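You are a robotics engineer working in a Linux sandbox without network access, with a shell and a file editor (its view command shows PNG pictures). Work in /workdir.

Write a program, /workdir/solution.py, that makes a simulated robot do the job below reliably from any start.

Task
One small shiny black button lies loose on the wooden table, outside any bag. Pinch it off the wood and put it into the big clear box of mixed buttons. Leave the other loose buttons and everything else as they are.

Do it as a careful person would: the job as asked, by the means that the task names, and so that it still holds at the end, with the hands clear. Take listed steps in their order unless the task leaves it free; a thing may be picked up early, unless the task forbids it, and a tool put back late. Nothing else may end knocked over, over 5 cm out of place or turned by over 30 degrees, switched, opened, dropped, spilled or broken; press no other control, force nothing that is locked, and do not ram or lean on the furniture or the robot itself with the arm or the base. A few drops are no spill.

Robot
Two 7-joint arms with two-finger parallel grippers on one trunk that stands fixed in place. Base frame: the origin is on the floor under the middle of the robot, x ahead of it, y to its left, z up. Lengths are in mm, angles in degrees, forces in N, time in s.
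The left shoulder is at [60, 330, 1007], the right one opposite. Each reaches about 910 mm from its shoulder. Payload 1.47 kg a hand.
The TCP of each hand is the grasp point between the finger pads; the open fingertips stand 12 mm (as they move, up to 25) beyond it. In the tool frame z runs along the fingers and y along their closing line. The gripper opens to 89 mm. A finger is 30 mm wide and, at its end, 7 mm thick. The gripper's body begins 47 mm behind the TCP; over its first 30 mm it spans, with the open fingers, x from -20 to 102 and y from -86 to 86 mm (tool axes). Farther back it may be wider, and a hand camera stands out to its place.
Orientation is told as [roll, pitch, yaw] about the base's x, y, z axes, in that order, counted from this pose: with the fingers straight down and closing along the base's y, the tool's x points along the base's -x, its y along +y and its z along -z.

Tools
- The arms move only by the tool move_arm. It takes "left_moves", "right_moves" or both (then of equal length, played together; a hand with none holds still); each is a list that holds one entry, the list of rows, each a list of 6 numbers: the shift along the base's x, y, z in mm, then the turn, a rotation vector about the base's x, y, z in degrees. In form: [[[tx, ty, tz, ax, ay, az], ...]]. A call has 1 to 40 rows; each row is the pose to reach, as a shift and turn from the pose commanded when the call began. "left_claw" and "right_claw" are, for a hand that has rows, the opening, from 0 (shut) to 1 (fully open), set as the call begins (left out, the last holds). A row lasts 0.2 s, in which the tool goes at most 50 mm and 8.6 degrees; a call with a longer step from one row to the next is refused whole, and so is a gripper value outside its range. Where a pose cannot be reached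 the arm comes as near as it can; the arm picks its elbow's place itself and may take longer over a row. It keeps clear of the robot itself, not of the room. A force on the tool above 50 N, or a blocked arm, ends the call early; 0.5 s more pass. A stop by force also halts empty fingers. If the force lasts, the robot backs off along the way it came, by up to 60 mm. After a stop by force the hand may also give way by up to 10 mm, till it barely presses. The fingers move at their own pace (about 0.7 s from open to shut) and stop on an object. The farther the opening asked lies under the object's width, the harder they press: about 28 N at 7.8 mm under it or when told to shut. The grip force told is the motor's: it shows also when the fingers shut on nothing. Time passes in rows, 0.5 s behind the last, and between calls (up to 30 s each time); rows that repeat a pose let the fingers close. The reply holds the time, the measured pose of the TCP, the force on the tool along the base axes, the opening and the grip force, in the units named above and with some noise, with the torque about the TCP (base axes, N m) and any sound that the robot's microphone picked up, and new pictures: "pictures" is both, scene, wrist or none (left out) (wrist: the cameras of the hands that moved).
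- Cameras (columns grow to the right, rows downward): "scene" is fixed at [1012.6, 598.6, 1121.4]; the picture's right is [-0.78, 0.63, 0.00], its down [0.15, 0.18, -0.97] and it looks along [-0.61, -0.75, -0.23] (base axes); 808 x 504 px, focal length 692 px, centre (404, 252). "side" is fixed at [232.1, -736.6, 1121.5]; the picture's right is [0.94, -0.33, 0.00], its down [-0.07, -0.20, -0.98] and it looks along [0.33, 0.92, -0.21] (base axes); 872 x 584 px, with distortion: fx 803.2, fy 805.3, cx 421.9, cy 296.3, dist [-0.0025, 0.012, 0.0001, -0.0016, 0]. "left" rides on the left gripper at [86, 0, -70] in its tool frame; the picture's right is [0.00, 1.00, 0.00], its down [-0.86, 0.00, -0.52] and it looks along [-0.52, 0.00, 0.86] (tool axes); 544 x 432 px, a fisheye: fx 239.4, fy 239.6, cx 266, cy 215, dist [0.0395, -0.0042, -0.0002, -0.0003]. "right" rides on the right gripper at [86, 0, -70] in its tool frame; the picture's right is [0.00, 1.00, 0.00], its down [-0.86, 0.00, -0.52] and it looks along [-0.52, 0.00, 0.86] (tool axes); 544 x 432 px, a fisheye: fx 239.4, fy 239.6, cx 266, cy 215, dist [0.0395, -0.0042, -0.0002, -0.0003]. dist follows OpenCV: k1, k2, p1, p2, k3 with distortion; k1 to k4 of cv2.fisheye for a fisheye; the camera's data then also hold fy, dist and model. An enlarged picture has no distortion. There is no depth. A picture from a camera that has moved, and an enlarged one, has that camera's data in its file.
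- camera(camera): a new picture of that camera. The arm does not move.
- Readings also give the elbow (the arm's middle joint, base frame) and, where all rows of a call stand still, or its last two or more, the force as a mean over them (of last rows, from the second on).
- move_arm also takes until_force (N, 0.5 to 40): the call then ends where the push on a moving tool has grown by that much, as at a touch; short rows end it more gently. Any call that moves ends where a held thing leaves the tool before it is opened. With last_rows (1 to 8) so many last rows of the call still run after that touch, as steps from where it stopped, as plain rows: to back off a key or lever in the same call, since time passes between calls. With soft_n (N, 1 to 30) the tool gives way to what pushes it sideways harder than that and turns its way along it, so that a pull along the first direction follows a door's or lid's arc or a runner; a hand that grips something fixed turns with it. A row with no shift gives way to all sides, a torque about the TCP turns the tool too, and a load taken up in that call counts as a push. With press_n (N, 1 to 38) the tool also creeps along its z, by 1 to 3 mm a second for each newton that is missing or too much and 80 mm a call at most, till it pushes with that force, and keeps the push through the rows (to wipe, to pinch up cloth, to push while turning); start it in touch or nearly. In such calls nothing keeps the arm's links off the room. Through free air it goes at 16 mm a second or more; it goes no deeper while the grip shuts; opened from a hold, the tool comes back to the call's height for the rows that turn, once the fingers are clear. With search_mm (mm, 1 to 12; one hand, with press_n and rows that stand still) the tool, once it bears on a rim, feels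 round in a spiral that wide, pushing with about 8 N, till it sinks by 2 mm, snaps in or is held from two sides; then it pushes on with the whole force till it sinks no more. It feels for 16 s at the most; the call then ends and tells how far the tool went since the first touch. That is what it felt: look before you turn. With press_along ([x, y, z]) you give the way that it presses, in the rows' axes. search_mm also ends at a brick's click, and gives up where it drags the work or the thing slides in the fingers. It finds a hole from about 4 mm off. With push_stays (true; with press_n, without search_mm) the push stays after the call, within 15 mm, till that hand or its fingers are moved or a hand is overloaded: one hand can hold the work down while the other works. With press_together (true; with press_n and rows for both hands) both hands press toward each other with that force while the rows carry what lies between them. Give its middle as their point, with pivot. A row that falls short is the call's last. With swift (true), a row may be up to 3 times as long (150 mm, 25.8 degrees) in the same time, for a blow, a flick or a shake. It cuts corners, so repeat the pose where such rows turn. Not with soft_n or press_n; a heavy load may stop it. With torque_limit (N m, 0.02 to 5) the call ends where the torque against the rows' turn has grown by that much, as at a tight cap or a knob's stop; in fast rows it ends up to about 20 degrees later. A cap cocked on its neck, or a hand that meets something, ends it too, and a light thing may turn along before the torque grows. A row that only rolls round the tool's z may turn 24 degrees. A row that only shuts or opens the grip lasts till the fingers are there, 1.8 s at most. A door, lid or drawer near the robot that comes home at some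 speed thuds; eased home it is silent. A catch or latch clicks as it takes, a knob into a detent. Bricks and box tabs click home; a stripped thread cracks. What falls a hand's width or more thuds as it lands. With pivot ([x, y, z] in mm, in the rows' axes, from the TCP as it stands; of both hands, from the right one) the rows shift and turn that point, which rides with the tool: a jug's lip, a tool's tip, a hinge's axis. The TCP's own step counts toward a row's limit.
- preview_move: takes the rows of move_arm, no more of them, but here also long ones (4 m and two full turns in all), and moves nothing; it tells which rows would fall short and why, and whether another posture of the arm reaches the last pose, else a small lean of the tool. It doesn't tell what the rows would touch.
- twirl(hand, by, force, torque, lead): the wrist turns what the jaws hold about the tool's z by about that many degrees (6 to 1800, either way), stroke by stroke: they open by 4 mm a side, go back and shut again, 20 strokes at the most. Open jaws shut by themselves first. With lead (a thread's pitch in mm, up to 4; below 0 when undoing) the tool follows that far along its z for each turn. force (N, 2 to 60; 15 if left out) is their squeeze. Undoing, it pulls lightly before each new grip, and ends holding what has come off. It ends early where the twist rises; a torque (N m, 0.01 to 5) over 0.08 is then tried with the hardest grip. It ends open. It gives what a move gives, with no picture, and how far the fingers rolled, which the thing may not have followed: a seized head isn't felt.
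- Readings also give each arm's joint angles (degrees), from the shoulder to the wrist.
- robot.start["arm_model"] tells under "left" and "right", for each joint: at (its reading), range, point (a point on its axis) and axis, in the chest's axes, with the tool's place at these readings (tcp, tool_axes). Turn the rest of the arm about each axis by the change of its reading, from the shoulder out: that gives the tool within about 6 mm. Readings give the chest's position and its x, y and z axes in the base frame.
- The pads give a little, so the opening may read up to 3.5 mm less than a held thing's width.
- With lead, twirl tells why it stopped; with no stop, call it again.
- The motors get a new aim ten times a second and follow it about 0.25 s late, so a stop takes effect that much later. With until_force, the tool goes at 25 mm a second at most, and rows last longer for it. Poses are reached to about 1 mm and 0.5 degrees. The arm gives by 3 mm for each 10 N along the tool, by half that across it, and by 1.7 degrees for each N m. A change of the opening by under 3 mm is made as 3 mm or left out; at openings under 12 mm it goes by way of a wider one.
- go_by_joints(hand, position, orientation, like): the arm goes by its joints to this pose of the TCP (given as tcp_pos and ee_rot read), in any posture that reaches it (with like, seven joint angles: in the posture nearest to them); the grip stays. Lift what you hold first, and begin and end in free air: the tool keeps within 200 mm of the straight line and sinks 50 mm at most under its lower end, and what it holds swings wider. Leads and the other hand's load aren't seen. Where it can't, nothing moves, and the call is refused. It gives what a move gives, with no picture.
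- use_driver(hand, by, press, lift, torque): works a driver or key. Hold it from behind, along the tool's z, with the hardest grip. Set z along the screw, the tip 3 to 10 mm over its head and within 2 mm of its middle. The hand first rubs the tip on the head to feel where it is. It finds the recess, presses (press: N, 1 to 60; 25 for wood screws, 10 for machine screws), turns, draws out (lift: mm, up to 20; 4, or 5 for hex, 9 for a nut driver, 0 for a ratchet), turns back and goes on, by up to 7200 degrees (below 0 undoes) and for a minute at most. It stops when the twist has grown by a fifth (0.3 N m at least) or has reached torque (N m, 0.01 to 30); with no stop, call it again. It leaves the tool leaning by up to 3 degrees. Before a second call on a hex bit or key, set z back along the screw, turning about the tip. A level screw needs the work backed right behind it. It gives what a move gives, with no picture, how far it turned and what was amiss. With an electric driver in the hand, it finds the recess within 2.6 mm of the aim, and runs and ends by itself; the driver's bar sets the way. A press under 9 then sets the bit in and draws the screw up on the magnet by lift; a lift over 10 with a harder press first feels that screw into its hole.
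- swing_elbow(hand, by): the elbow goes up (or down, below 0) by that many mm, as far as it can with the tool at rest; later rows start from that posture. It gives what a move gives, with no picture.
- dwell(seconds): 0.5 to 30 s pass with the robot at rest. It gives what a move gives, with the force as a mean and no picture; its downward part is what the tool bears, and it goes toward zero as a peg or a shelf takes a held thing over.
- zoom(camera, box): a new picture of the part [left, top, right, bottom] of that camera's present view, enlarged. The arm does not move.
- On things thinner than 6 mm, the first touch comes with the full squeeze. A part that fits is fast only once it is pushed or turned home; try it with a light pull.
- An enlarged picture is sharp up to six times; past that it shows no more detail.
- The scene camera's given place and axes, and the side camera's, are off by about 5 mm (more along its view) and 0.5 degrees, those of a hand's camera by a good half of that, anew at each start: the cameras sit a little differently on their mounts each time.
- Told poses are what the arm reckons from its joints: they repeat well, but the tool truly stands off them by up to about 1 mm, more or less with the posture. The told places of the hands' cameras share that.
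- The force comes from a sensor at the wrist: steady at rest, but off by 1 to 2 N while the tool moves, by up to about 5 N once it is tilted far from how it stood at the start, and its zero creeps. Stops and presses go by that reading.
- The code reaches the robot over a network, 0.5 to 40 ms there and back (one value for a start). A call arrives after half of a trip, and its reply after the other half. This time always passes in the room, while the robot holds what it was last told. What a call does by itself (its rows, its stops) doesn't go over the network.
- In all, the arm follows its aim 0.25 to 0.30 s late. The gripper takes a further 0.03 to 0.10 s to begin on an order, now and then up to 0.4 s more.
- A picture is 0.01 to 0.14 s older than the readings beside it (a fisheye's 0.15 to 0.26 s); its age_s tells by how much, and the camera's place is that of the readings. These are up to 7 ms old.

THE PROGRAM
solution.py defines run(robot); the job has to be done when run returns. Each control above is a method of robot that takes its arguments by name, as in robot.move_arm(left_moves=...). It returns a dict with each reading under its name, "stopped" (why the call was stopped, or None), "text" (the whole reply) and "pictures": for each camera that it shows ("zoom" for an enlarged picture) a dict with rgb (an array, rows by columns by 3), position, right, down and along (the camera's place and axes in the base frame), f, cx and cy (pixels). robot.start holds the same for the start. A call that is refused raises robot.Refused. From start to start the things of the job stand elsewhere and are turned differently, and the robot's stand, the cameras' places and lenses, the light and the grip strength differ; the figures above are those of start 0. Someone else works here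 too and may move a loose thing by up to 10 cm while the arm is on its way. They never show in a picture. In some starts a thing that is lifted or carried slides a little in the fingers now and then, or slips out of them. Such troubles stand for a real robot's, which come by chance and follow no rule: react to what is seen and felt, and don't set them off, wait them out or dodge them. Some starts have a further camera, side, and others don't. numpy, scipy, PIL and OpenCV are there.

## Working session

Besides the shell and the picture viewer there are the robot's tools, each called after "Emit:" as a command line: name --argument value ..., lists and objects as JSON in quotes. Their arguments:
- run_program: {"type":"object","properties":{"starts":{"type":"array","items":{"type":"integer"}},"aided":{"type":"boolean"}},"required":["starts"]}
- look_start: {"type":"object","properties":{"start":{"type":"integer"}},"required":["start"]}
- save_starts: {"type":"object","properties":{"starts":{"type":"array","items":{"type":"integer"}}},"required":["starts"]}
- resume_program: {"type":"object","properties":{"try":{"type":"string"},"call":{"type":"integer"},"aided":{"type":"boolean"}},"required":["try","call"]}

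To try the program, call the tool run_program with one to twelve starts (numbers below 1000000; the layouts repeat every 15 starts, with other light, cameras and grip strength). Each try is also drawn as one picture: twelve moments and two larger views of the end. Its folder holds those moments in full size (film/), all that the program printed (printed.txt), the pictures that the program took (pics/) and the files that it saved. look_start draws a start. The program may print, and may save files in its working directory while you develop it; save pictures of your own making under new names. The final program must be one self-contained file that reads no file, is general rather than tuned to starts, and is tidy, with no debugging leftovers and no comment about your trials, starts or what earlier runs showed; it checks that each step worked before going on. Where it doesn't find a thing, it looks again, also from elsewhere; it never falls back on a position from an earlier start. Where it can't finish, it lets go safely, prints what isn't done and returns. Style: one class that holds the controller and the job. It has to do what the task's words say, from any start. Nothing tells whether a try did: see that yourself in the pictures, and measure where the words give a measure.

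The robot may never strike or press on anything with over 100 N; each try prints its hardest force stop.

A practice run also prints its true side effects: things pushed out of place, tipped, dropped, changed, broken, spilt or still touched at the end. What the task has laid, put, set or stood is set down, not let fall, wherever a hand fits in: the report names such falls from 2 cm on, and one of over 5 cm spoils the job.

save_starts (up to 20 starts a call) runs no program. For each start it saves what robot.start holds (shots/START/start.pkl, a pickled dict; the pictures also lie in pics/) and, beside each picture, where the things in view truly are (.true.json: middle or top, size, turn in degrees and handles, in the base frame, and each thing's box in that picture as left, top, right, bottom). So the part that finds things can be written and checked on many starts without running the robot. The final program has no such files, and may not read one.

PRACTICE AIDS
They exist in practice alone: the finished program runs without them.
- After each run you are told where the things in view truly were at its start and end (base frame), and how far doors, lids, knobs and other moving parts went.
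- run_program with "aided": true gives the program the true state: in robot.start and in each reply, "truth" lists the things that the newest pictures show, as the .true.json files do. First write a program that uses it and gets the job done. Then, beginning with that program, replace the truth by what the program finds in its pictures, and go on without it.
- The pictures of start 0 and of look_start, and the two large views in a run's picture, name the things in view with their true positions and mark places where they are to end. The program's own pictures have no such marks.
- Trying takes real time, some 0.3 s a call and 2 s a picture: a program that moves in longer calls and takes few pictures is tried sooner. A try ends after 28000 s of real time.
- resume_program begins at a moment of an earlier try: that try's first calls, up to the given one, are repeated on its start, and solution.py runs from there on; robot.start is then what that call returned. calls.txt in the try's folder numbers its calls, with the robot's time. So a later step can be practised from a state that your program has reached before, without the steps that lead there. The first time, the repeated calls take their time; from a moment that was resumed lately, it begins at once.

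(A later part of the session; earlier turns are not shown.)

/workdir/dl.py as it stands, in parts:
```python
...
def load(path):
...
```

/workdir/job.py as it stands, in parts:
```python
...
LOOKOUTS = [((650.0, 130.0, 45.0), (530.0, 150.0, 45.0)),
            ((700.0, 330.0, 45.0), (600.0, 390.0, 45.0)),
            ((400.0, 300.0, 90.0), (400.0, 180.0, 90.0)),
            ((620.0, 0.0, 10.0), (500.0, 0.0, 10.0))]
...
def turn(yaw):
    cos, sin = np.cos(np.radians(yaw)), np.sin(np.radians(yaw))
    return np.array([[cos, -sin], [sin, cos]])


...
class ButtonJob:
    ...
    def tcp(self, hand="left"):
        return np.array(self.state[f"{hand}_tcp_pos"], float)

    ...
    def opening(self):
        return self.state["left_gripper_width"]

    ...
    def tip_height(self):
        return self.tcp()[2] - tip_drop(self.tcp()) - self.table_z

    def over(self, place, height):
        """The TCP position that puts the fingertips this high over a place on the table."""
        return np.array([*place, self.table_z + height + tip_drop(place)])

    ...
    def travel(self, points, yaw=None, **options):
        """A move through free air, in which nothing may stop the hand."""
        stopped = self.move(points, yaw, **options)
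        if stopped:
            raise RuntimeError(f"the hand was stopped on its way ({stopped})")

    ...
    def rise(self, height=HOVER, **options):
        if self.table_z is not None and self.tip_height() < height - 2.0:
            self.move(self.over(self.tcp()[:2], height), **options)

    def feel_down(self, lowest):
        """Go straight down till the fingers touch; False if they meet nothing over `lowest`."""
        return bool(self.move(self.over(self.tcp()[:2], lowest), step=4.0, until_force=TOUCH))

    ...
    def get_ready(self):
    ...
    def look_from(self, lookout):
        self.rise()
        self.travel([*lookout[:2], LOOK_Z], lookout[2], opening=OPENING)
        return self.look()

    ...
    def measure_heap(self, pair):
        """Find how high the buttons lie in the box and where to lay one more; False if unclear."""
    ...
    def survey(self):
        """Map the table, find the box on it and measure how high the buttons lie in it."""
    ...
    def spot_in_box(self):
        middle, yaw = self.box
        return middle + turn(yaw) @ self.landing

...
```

```bash
cd /workdir; for s in 29 37; do grep -E "carry|set_down|table_is_clear|measure" runs/023_start$s/log.txt | grep -v zoom | cut -c1-200; echo; done; for s in 30 35 4; do grep -E "w/carry |>> route|stay move_arm 4" runs/023_start$s/log.txt | cut -c1-600;  done
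```

```text
   >> measure_heap True top=71 at [-31.  -26.6]
28 w/carry/follow_box/look dwell  38.0  [420.6, 187.5, 766.1] 44.9 [-0.3, 0.2, 3.3] 12.2 27.8 
29 w/carry/follow_box/look camera  None       [([420.0, 187.0, 742.0], 2)]
30 w/carry move_arm 19 43.7  [674.3, -71.2, 851.7] 45.0 [-0.1, 0.3, 0.2] 12.2 27.8 
31 w/carry/follow_box/look dwell  44.7  [674.0, -71.2, 852.1] 45.0 [-0.3, 0.3, 0.2] 12.2 27.4 
32 w/carry/follow_box/look camera  None       [([676.0, -73.0, 827.0], 6)]
   >> carry True h=84 w=12.2 out=-62 heap=71.0
33 w/set_down/study_heap/feel_down move_arm 4 47.3  [674.7, -71.4, 839.3] 45.5 [0.1, 0.3, 0.7] 12.2 27.9 
34 w/set_down/study_heap/rise move_arm 1 48.3  [674.5, -71.5, 849.7] 45.0 [0.0, 0.0, 0.5] 12.2 28.1 
35 w/set_down/study_heap move_arm 3 49.5  [753.6, -61.3, 851.9] 46.0 [0.2, 0.5, 0.3] 12.2 28.2 
36 w/set_down/study_heap/look dwell  50.5  [753.3, -61.4, 851.5] 46.0 [0.0, 0.3, 0.3] 12.2 28.0 
37 w/set_down/study_heap/look camera  None       [([761.0, -66.0, 828.0], 22)]
38 w/set_down/study_heap move_arm 2 51.5  [727.6, -36.9, 850.6] 45.6 [0.3, -0.2, 0.7] 12.2 28.1 
39 w/set_down/study_heap/look dwell  52.6  [727.9, -36.7, 850.5] 45.6 [0.2, -0.2, 0.5] 12.2 28.0 
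40 w/set_down/study_heap/look camera  None       [([733.0, -39.0, 826.0], 13)]
   >> measure_heap True top=75 at [10.4 10. ]
41 w/set_down/study_heap move_arm 1 53.8  [730.6, -74.2, 850.9] 46.0 [-0.2, -0.3, 0.3] 12.2 27.5 
42 w/set_down/feel_down move_arm 1 54.6  [730.3, -74.4, 849.8] 46.0 [0.0, 0.0, -0.1] 12.2 28.1 
43 w/set_down/let_go/stay move_arm 5 56.3  [730.3, -74.4, 849.9] 46.0 [0.0, 0.1, 0.0] 24.3 0.1 
44 w/set_down/let_go/rise move_arm 8 58.5  [730.7, -74.1, 873.7] 45.5 [-0.2, -0.2, -0.2] 24.3 0.0 
   >> set_down True h=103 w=24.3 out=-79 heap=75.0
45 w/table_is_clear/wait_for_rest/look_from/travel move_arm 8 61.4  [530.5, 149.1, 1038.9] 44.8 [0.0, 0.2, 0.3] 24.3 0.0 
46 w/table_is_clear/wait_for_rest/look_from/look dwell  62.4  [530.5, 149.1, 1039.0] 44.8 [0.2, 0.2, 0.2] 24.3 0.2 
47 w/table_is_clear/wait_for_rest/look_from/look camera  None       [([393.0, 68.0, 345.0], 83)]
48 w/table_is_clear/wait_for_rest dwell  78.0  [530.5, 149.1, 1039.0] 44.8 [0.1, 0.1, 0.2] 24.3 0.0 
49 w/table_is_clear/wait_for_rest/look dwell  79.0  [530.5, 149.1, 1039.0] 44.8 [0.2, 0.2, 0.1] 24.3 0.0 
50 w/table_is_clear/wait_for_rest/look camera  None       [([32.0, 90.0, 6.0], 90)]
51 w/table_is_clear/look dwell  80.1  [530.5, 149.1, 1039.0] 44.8 [0.3, 0.2, 0.2] 24.3 0.0 
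52 w/table_is_clear/look camera  None       [([32.0, 90.0, 6.0], 90)]
   >> table_is_clear True h=273 w=24.3 out=157 heap=75.0

   >> measure_heap True top=68 at [1.  9.3]
28 w/carry/follow_box/look dwell  36.0  [406.7, 205.9, 765.0] 44.9 [-0.5, 0.4, 3.0] 12.0 25.9 
29 w/carry/follow_box/look camera  None       [([407.0, 206.0, 741.0], 0)]
30 w/carry move_arm 21 42.1  [728.7, -62.3, 854.0] 45.8 [-0.3, 0.1, -0.5] 12.0 25.8 
31 w/carry/follow_box/look dwell  43.1  [728.6, -62.0, 854.2] 45.8 [-0.5, 0.1, -0.2] 12.0 25.6 
32 w/carry/follow_box/look camera  None       [([736.0, -65.0, 832.0], 19)]
   >> carry True h=84 w=12.0 out=-80 heap=68.0
33 w/set_down/study_heap/feel_down move_arm 5 45.9  [728.6, -62.3, 837.5] 45.7 [-0.2, -0.1, 0.4] 12.0 25.8 
34 w/set_down/study_heap/rise move_arm 1 46.8  [728.8, -62.1, 847.4] 45.7 [-0.6, 0.3, 0.2] 12.0 25.5 
35 w/set_down/study_heap move_arm 1 48.3  [759.7, -56.6, 848.4] 46.2 [-0.2, 0.0, -0.1] 12.0 26.0 
36 w/set_down/study_heap/look dwell  49.3  [759.8, -56.6, 849.2] 46.3 [-0.4, 0.1, -0.2] 12.0 26.0 
37 w/set_down/study_heap/look camera  None       [([769.0, -61.0, 828.0], 25)]
38 w/set_down/study_heap move_arm 2 51.0  [733.8, -30.5, 847.6] 45.9 [-0.1, 0.2, -0.1] 12.0 26.1 
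39 w/set_down/study_heap/look dwell  52.1  [733.8, -30.5, 847.6] 45.9 [-0.2, 0.3, -0.2] 12.0 25.7 
40 w/set_down/study_heap/look camera  None       [([740.0, -33.0, 825.0], 15)]
   >> measure_heap True top=59 at [-48.2  10.2]
41 w/set_down/study_heap move_arm 2 53.5  [694.5, -26.8, 845.2] 45.0 [-0.2, 0.8, 0.0] 12.0 25.7 
42 w/set_down/feel_down move_arm 5 55.0  [694.6, -26.9, 828.6] 45.0 [-0.2, 0.4, 0.0] 12.0 26.1 
43 w/set_down/let_go/stay move_arm 5 56.8  [694.6, -26.8, 828.7] 45.0 [0.0, 0.4, -0.1] 23.7 0.0 
44 w/set_down/let_go/rise move_arm 9 59.1  [694.5, -26.5, 852.4] 45.0 [-0.2, 0.4, -0.3] 23.7 0.1 
45 w/set_down/let_go/rise move_arm 1 60.6  [694.4, -26.8, 869.4] 45.0 [-0.4, 0.4, -0.1] 23.7 0.0 
   >> set_down True h=102 w=23.7 out=-79 heap=59.0
46 w/table_is_clear/wait_for_rest/look_from/travel move_arm 7 62.7  [529.6, 151.0, 1040.4] 45.1 [-0.3, 0.8, 0.1] 23.7 0.0 
47 w/table_is_clear/wait_for_rest/look_from/look dwell  63.7  [529.8, 150.6, 1039.7] 45.1 [-0.1, 0.6, -0.4] 23.7 0.1 
48 w/table_is_clear/wait_for_rest/look_from/look camera  None       [([693.0, -38.0, 798.0], 109)]
49 w/table_is_clear/wait_for_rest dwell  79.3  [529.8, 150.6, 1039.7] 45.1 [0.0, 0.7, -0.4] 23.7 0.0 
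50 w/table_is_clear/wait_for_rest/look dwell  80.3  [529.8, 150.6, 1039.7] 45.1 [0.0, 0.7, -0.4] 23.7 0.0 
51 w/table_is_clear/wait_for_rest/look camera  None       [([741.0, 4.0, 760.0], 41)]
52 w/table_is_clear/wait_for_rest dwell  95.8  [529.8, 150.6, 1039.7] 45.1 [0.1, 0.4, -0.5] 23.7 0.0 
53 w/table_is_clear/wait_for_rest/look dwell  96.8  [529.8, 150.6, 1039.8] 45.1 [0.0, 0.6, -0.5] 23.7 0.1 
54 w/table_is_clear/wait_for_rest/look camera  None       [([741.0, 4.0, 760.0], 41)]
55 w/table_is_clear/wait_for_rest dwell  112.3  [529.8, 150.6, 1039.7] 45.1 [0.1, 0.5, -0.4] 23.7 0.2 
56 w/table_is_clear/wait_for_rest/look dwell  113.4  [529.8, 150.6, 1039.7] 45.1 [0.2, 0.7, -0.1] 23.7 0.0 
57 w/table_is_clear/wait_for_rest/look camera  None       [([741.0, 4.0, 760.0], 41)]
58 w/table_is_clear/look dwell  114.4  [529.8, 150.6, 1039.7] 45.1 [0.0, 0.6, -0.3] 23.7 0.0 
59 w/table_is_clear/look camera  None       [([741.0, 4.0, 760.0], 41)]
   >> table_is_clear True h=275 w=23.7 out=159 heap=59.0

27 w/pinch/stay move_arm 4 34.5  [443.7, 165.0, 765.2] 45.3 [-0.2, 0.4, 3.3] 12.1 21.9 
   >> route [[444.0, 165.0, 795.0], [450.0, 144.0, 779.0], [459.0, 125.0, 779.0], [470.0, 108.0, 775.0], [483.0, 90.0, 775.0], [496.0, 74.0, 808.0], [510.0, 58.0, 836.0], [526.0, 42.0, 850.0], [541.0, 28.0, 850.0], [557.0, 13.0, 850.0], [572.0, 0.0, 850.0], [590.0, -15.0, 850.0], [604.0, -27.0, 850.0], [622.0, -41.0, 850.0], [640.0, -55.0, 850.0], [656.0, -67.0, 851.0]] 
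30 w/carry move_arm 16 41.0  [655.2, -66.4, 849.7] 44.8 [0.2, 0.0, 0.1] 12.1 22.0 
28 w/pinch/stay move_arm 4 40.4  [415.6, 276.9, 765.5] 45.2 [-0.3, 0.5, 3.5] 11.9 25.7 
   >> route [[416.0, 277.0, 775.0], [433.0, 266.0, 775.0], [452.0, 252.0, 775.0], [469.0, 240.0, 775.0], [486.0, 227.0, 775.0], [502.0, 213.0, 775.0], [519.0, 199.0, 775.0], [535.0, 184.0, 775.0], [550.0, 168.0, 775.0], [564.0, 154.0, 781.0], [579.0, 138.0, 815.0], [595.0, 121.0, 850.0], [607.0, 105.0, 850.0], [620.0, 90.0, 850.0], [635.0, 71.0, 850.0], [647.0, 54.0, 850.0], [660.0, 37.0, 850.0], [672.0, 19.0, 850.0], [684.0, 1.0, 850.0]] 
31 w/carry move_arm 19 47.3 stopped in row 19 (left hand): the held thing left the tool; the commanded  [683.3, 0.5, 848.8] 44.7 [0.2, 0.4, -0.3] 0.0 22.6 
27 w/pinch/stay move_arm 4 35.2  [469.3, 202.9, 765.3] 45.2 [-0.6, 0.3, 3.5] 12.0 28.0 
   >> route [[469.0, 203.0, 775.0], [481.0, 188.0, 775.0], [495.0, 171.0, 775.0], [509.0, 153.0, 775.0], [523.0, 137.0, 775.0], [536.0, 121.0, 775.0], [549.0, 106.0, 775.0], [562.0, 91.0, 775.0], [576.0, 74.0, 808.0], [591.0, 59.0, 815.0], [605.0, 44.0, 850.0], [618.0, 30.0, 850.0], [633.0, 14.0, 850.0], [648.0, 0.0, 850.0], [663.0, -14.0, 850.0], [678.0, -27.0, 851.0], [696.0, -41.0, 853.0], [712.0, -52.0, 854.0], [730.0, -63.0, 855.0]] 
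30 w/carry move_arm 19 41.9 stopped in row 19 (left hand): the held thing left the tool; the commanded  [729.3, -62.9, 855.0] 45.4 [0.3, 0.1, 0.5] 0.0 22.2 
```

View /workdir/runs/023_start29/film.png

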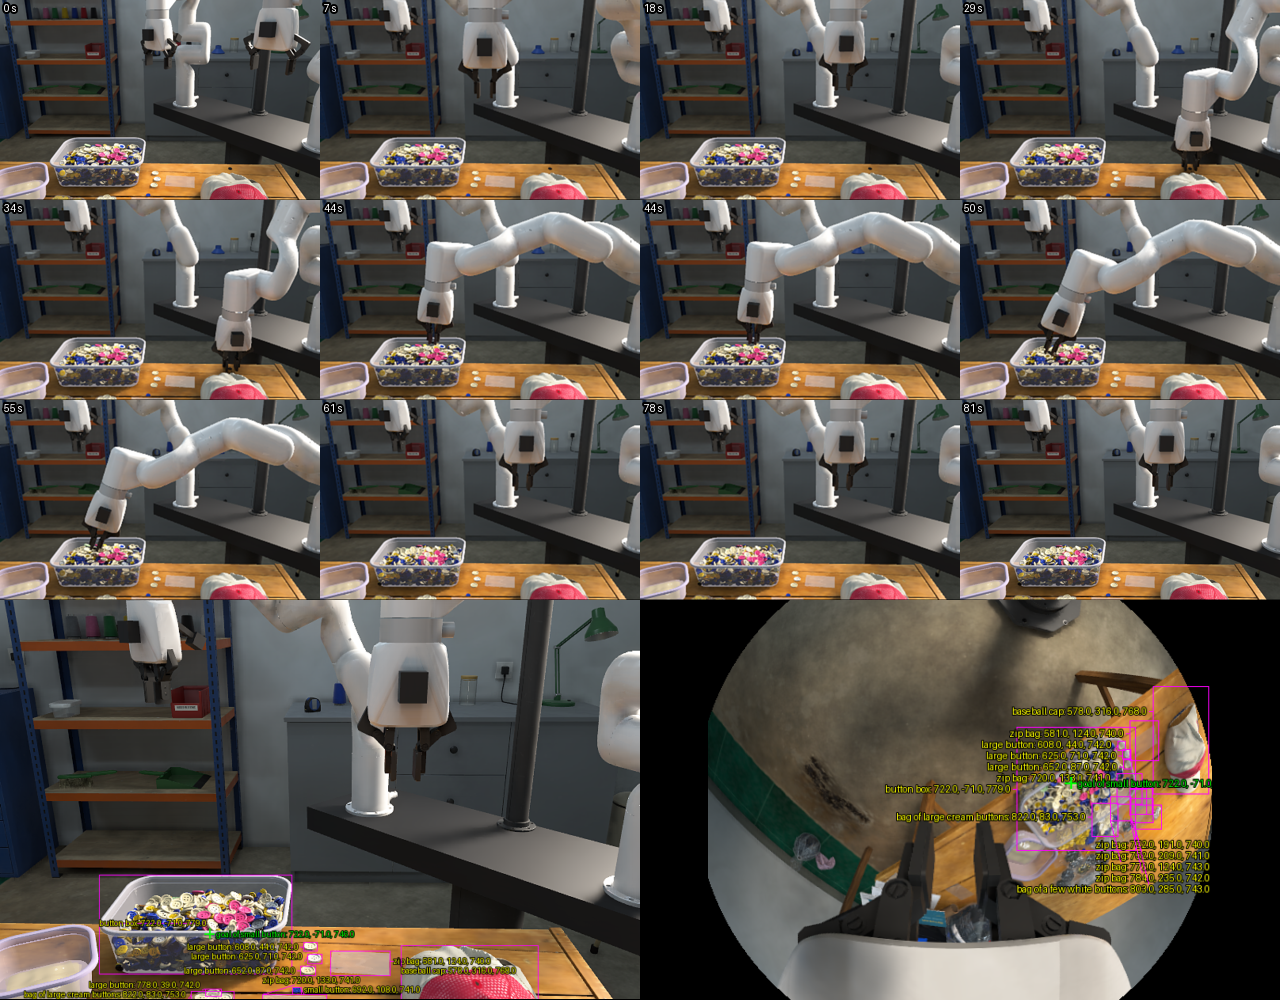

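```bash
cd /workdir; cat > exp5.py <<'EOF'

def run(robot):
    j = ButtonJob(robot); j.table_z = 741.0; j.yaw = 45.0
    def probe(tag):
        o = robot.camera(camera="left")
        b = [(t["centre"], t.get("tilt")) for t in o["truth"] if t["name"] == "small button"][:1]
        print(tag, j.state["time_s"], j.tcp(), j.opening(), b)
    probe("start")
    j.rise(102.0, step=3.0); probe("risen")
    for k in range(4):
        j.state = robot.dwell(seconds=0.5); probe("wait")
EOF
cat job.py exp5.py > solution.py
```

```text
(no output)
```

Emit:
resume_program --try "023_start29" --call 43 --aided true

```text
start 29: the program ran to its end; ended at 63 s after 11 calls; force stops 0; side effects: none; picture: runs/024_start29/film.png
truly, at the start (base frame, mm): small button middle [421.0, 186.0, 741.0], turned -65.0 degrees; button box middle [722.0, -71.0, 779.0], turned -44.0 degrees; baseball cap middle [578.0, 316.0, 768.0]; large button middle [608.0, 43.0, 742.0], turned 52.0 degrees; large button middle [625.0, 71.0, 742.0], turned 12.0 degrees; zip bag middle [581.0, 124.0, 740.0]; large button middle [652.0, 87.0, 742.0], turned -28.0 degrees; small button middle [692.0, 108.0, 741.0], turned 79.0 degrees
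truly, at the end (base frame, mm): small button middle [642.0, -34.0, 784.0], turned -66.0 degrees; button box middle [722.0, -71.0, 779.0], turned -44.0 degrees; large button middle [778.0, 39.0, 742.0], turned 110.0 degrees; bag of small yellow buttons middle [892.0, -21.0, 749.0], turned -45.0 degrees; bag of small yellow buttons middle [878.0, 38.0, 752.0], turned -45.0 degrees; bag of large cream buttons middle [822.0, 83.0, 753.0], turned -45.0 degrees; large button middle [608.0, 43.0, 742.0], turned 52.0 degrees; large button middle [652.0, 87.0, 742.0], turned -28.0 degrees; large button middle [625.0, 71.0, 742.0], turned 12.0 degrees; small button middle [692.0, 108.0, 741.0], turned 79.0 degrees; new zip bag middle [921.0, -125.0, 745.0]; new zip bag middle [923.0, -123.0, 747.0]; bag of blue buttons middle [877.0, 68.0, 748.0], turned -45.0 degrees; new zip bag middle [924.0, -127.0, 744.0]; zip bag middle [776.0, 124.0, 743.0]; lilac tub middle [938.0, -131.0, 766.0], turned -18.0 degrees
start 56.3 [730.2 -74.4 850.2] 24.3 [([640.0, -34.0, 789.0], 163)]
risen 58.5 [730.6 -74.1 873. ] 24.3 [([642.0, -34.0, 784.0], 156)]
wait 59.6 [730.7 -74.1 873. ] 24.3 [([642.0, -34.0, 784.0], 157)]
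wait 60.7 [730.7 -74.1 873. ] 24.3 [([642.0, -34.0, 784.0], 157)]
wait 61.8 [730.7 -74.1 873. ] 24.3 [([642.0, -34.0, 784.0], 158)]
wait 62.9 [730.7 -74.1 873. ] 24.3 [([642.0, -34.0, 784.0], 158)]
```

```bash
cd /workdir; python - <<'EOF'
import pickle,glob,os,re
for r in sorted(glob.glob('runs/0*')):
    if not os.path.exists(r+'/log.pkl'): continue
    L=pickle.load(open(r+'/log.pkl','rb'))
    for i,(t,n,k,o) in enumerate(L):
        m=re.findall(r'.*(?:sound|thud|heard|click).*',o.get('text','') or '')
        if m: print(r,i,t,m,[x for x in o if 'sound' in x or 'heard' in x])
EOF
cat > exp6.py <<'EOF'

def run(robot):
    j = ButtonJob(robot); j.get_ready(); j.survey(); print("top", j.heap_top)
    mid = j.box[0]; ax = turn(j.box[1])[:, 0]
    P = mid - 126 * ax
    j.travel(j.over(P, 100), opening=0.0)
    print(j.feel_down(70.0), j.tip_height(), j.seen_z, j.state["left_contact_force"])
    j.state = robot.dwell(seconds=1.0)
    pair = [j.look_from(l) for l in LOOKOUTS[0]]; j.measure_heap(pair); print("after rim", j.heap_top)
    j.travel(j.over(j.spot_in_box(), 100), opening=0.0)
    print(j.feel_down(j.heap_top - 3), j.tip_height(), j.state["left_contact_force"])
    for k in range(4):
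        pair = [j.look_from(l) for l in LOOKOUTS[0]]; j.measure_heap(pair); print(j.state["time_s"], "after graze", j.heap_top, j.landing.round())
        j.state = robot.dwell(seconds=10.0)
EOF
cat job.py exp6.py > solution.py
```

```text
runs/008_start19 23 carry ['heard: thud'] ['heard']
runs/015_start4 30 w/carry ['heard: thud'] ['heard']
runs/023_start29 48 w/table_is_clear/wait_for_rest ['heard: thud, thud'] ['heard']
```

Emit:
run_program --starts '[30,29]' --aided true

```text
start 30: the program ran to its end; ended at 97 s after 49 calls; force stops 0; side effects: none; picture: runs/025_start30/film.png
truly, at the start (base frame, mm): small button middle [443.0, 164.0, 741.0], turned 13.0 degrees; button box middle [652.0, -70.0, 779.0], turned -44.0 degrees; large button middle [538.0, 44.0, 742.0], turned 52.0 degrees; baseball cap middle [507.0, 317.0, 768.0]; large button middle [554.0, 71.0, 742.0], turned 12.0 degrees; large button middle [581.0, 87.0, 742.0], turned -28.0 degrees; zip bag middle [511.0, 124.0, 740.0]; small button middle [621.0, 109.0, 741.0], turned 79.0 degrees; large button middle [708.0, 40.0, 742.0], turned 110.0 degrees
truly, at the end (base frame, mm): small button middle [443.0, 164.0, 741.0], turned 13.0 degrees; button box middle [652.0, -70.0, 779.0], turned -44.0 degrees; zip bag middle [511.0, 124.0, 740.0]; large button middle [581.0, 87.0, 742.0], turned -28.0 degrees; large button middle [554.0, 71.0, 742.0], turned 12.0 degrees; baseball cap middle [507.0, 317.0, 768.0]; small button middle [621.0, 109.0, 741.0], turned 79.0 degrees; large button middle [538.0, 44.0, 742.0], turned 52.0 degrees; zip bag middle [649.0, 133.0, 741.0]; zip bag middle [681.0, 191.0, 740.0]; zip bag middle [681.0, 209.0, 741.0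]; zip bag middle [705.0, 124.0, 743.0]; zip bag middle [713.0, 235.0, 742.0]; large button middle [708.0, 40.0, 742.0], turned 110.0 degrees; bag of large cream buttons middle [751.0, 84.0, 753.0], turned -45.0 degrees; bag of blue buttons middle [769.0, 117.0, 746.0], turned -45.0 degrees
top 69.0
True 72.70000000000005 744.0 [0.4, -0.3, 0.8]
after rim 69.0
False 65.52551183489982 [-0.1, -0.1, 0.3]
39.4 after graze 61.0 [-4. 13.]
55.6 after graze 62.0 [-4. 16.]
71.1 after graze 61.0 [-4. 13.]
86.5 after graze 61.0 [-4. 13.]

start 29: the program ran to its end; ended at 101 s after 49 calls; force stops 0; side effects: none; picture: runs/025_start29/film.png
truly, at the start (base frame, mm): small button middle [421.0, 186.0, 741.0], turned -65.0 degrees; button box middle [722.0, -71.0, 779.0], turned -44.0 degrees; baseball cap middle [578.0, 316.0, 768.0]; large button middle [608.0, 43.0, 742.0], turned 52.0 degrees; large button middle [625.0, 71.0, 742.0], turned 12.0 degrees; zip bag middle [581.0, 124.0, 740.0]; large button middle [652.0, 87.0, 742.0], turned -28.0 degrees; small button middle [692.0, 108.0, 741.0], turned 79.0 degrees
truly, at the end (base frame, mm): small button middle [421.0, 186.0, 741.0], turned -65.0 degrees; button box middle [722.0, -71.0, 779.0], turned -44.0 degrees; zip bag middle [581.0, 124.0, 740.0]; baseball cap middle [578.0, 316.0, 768.0]; large button middle [625.0, 71.0, 742.0], turned 12.0 degrees; large button middle [608.0, 43.0, 742.0], turned 52.0 degrees; large button middle [652.0, 87.0, 742.0], turned -28.0 degrees; small button middle [692.0, 108.0, 741.0], turned 79.0 degrees; zip bag middle [720.0, 133.0, 741.0]; zip bag middle [752.0, 191.0, 740.0]; zip bag middle [752.0, 209.0, 741.0]; zip bag middle [776.0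, 124.0, 743.0]; zip bag middle [784.0, 235.0, 742.0]; large button middle [778.0, 39.0, 742.0], turned 110.0 degrees; bag of large cream buttons middle [822.0, 83.0, 753.0], turned -45.0 degrees; bag of a few white buttons middle [803.0, 285.0, 743.0], turned -45.0 degrees
top 71.0
True 71.0 747.0 [-0.4, 0.2, 1.4]
after rim 72.0
False 68.75454156742592 [0.1, 0.1, -0.2]
40.7 after graze 71.0 [ 3. 13.]
56.9 after graze 72.0 [ 4. 14.]
73.1 after graze 71.0 [-31. -27.]
89.9 after graze 71.0 [ 3. 14.]
```

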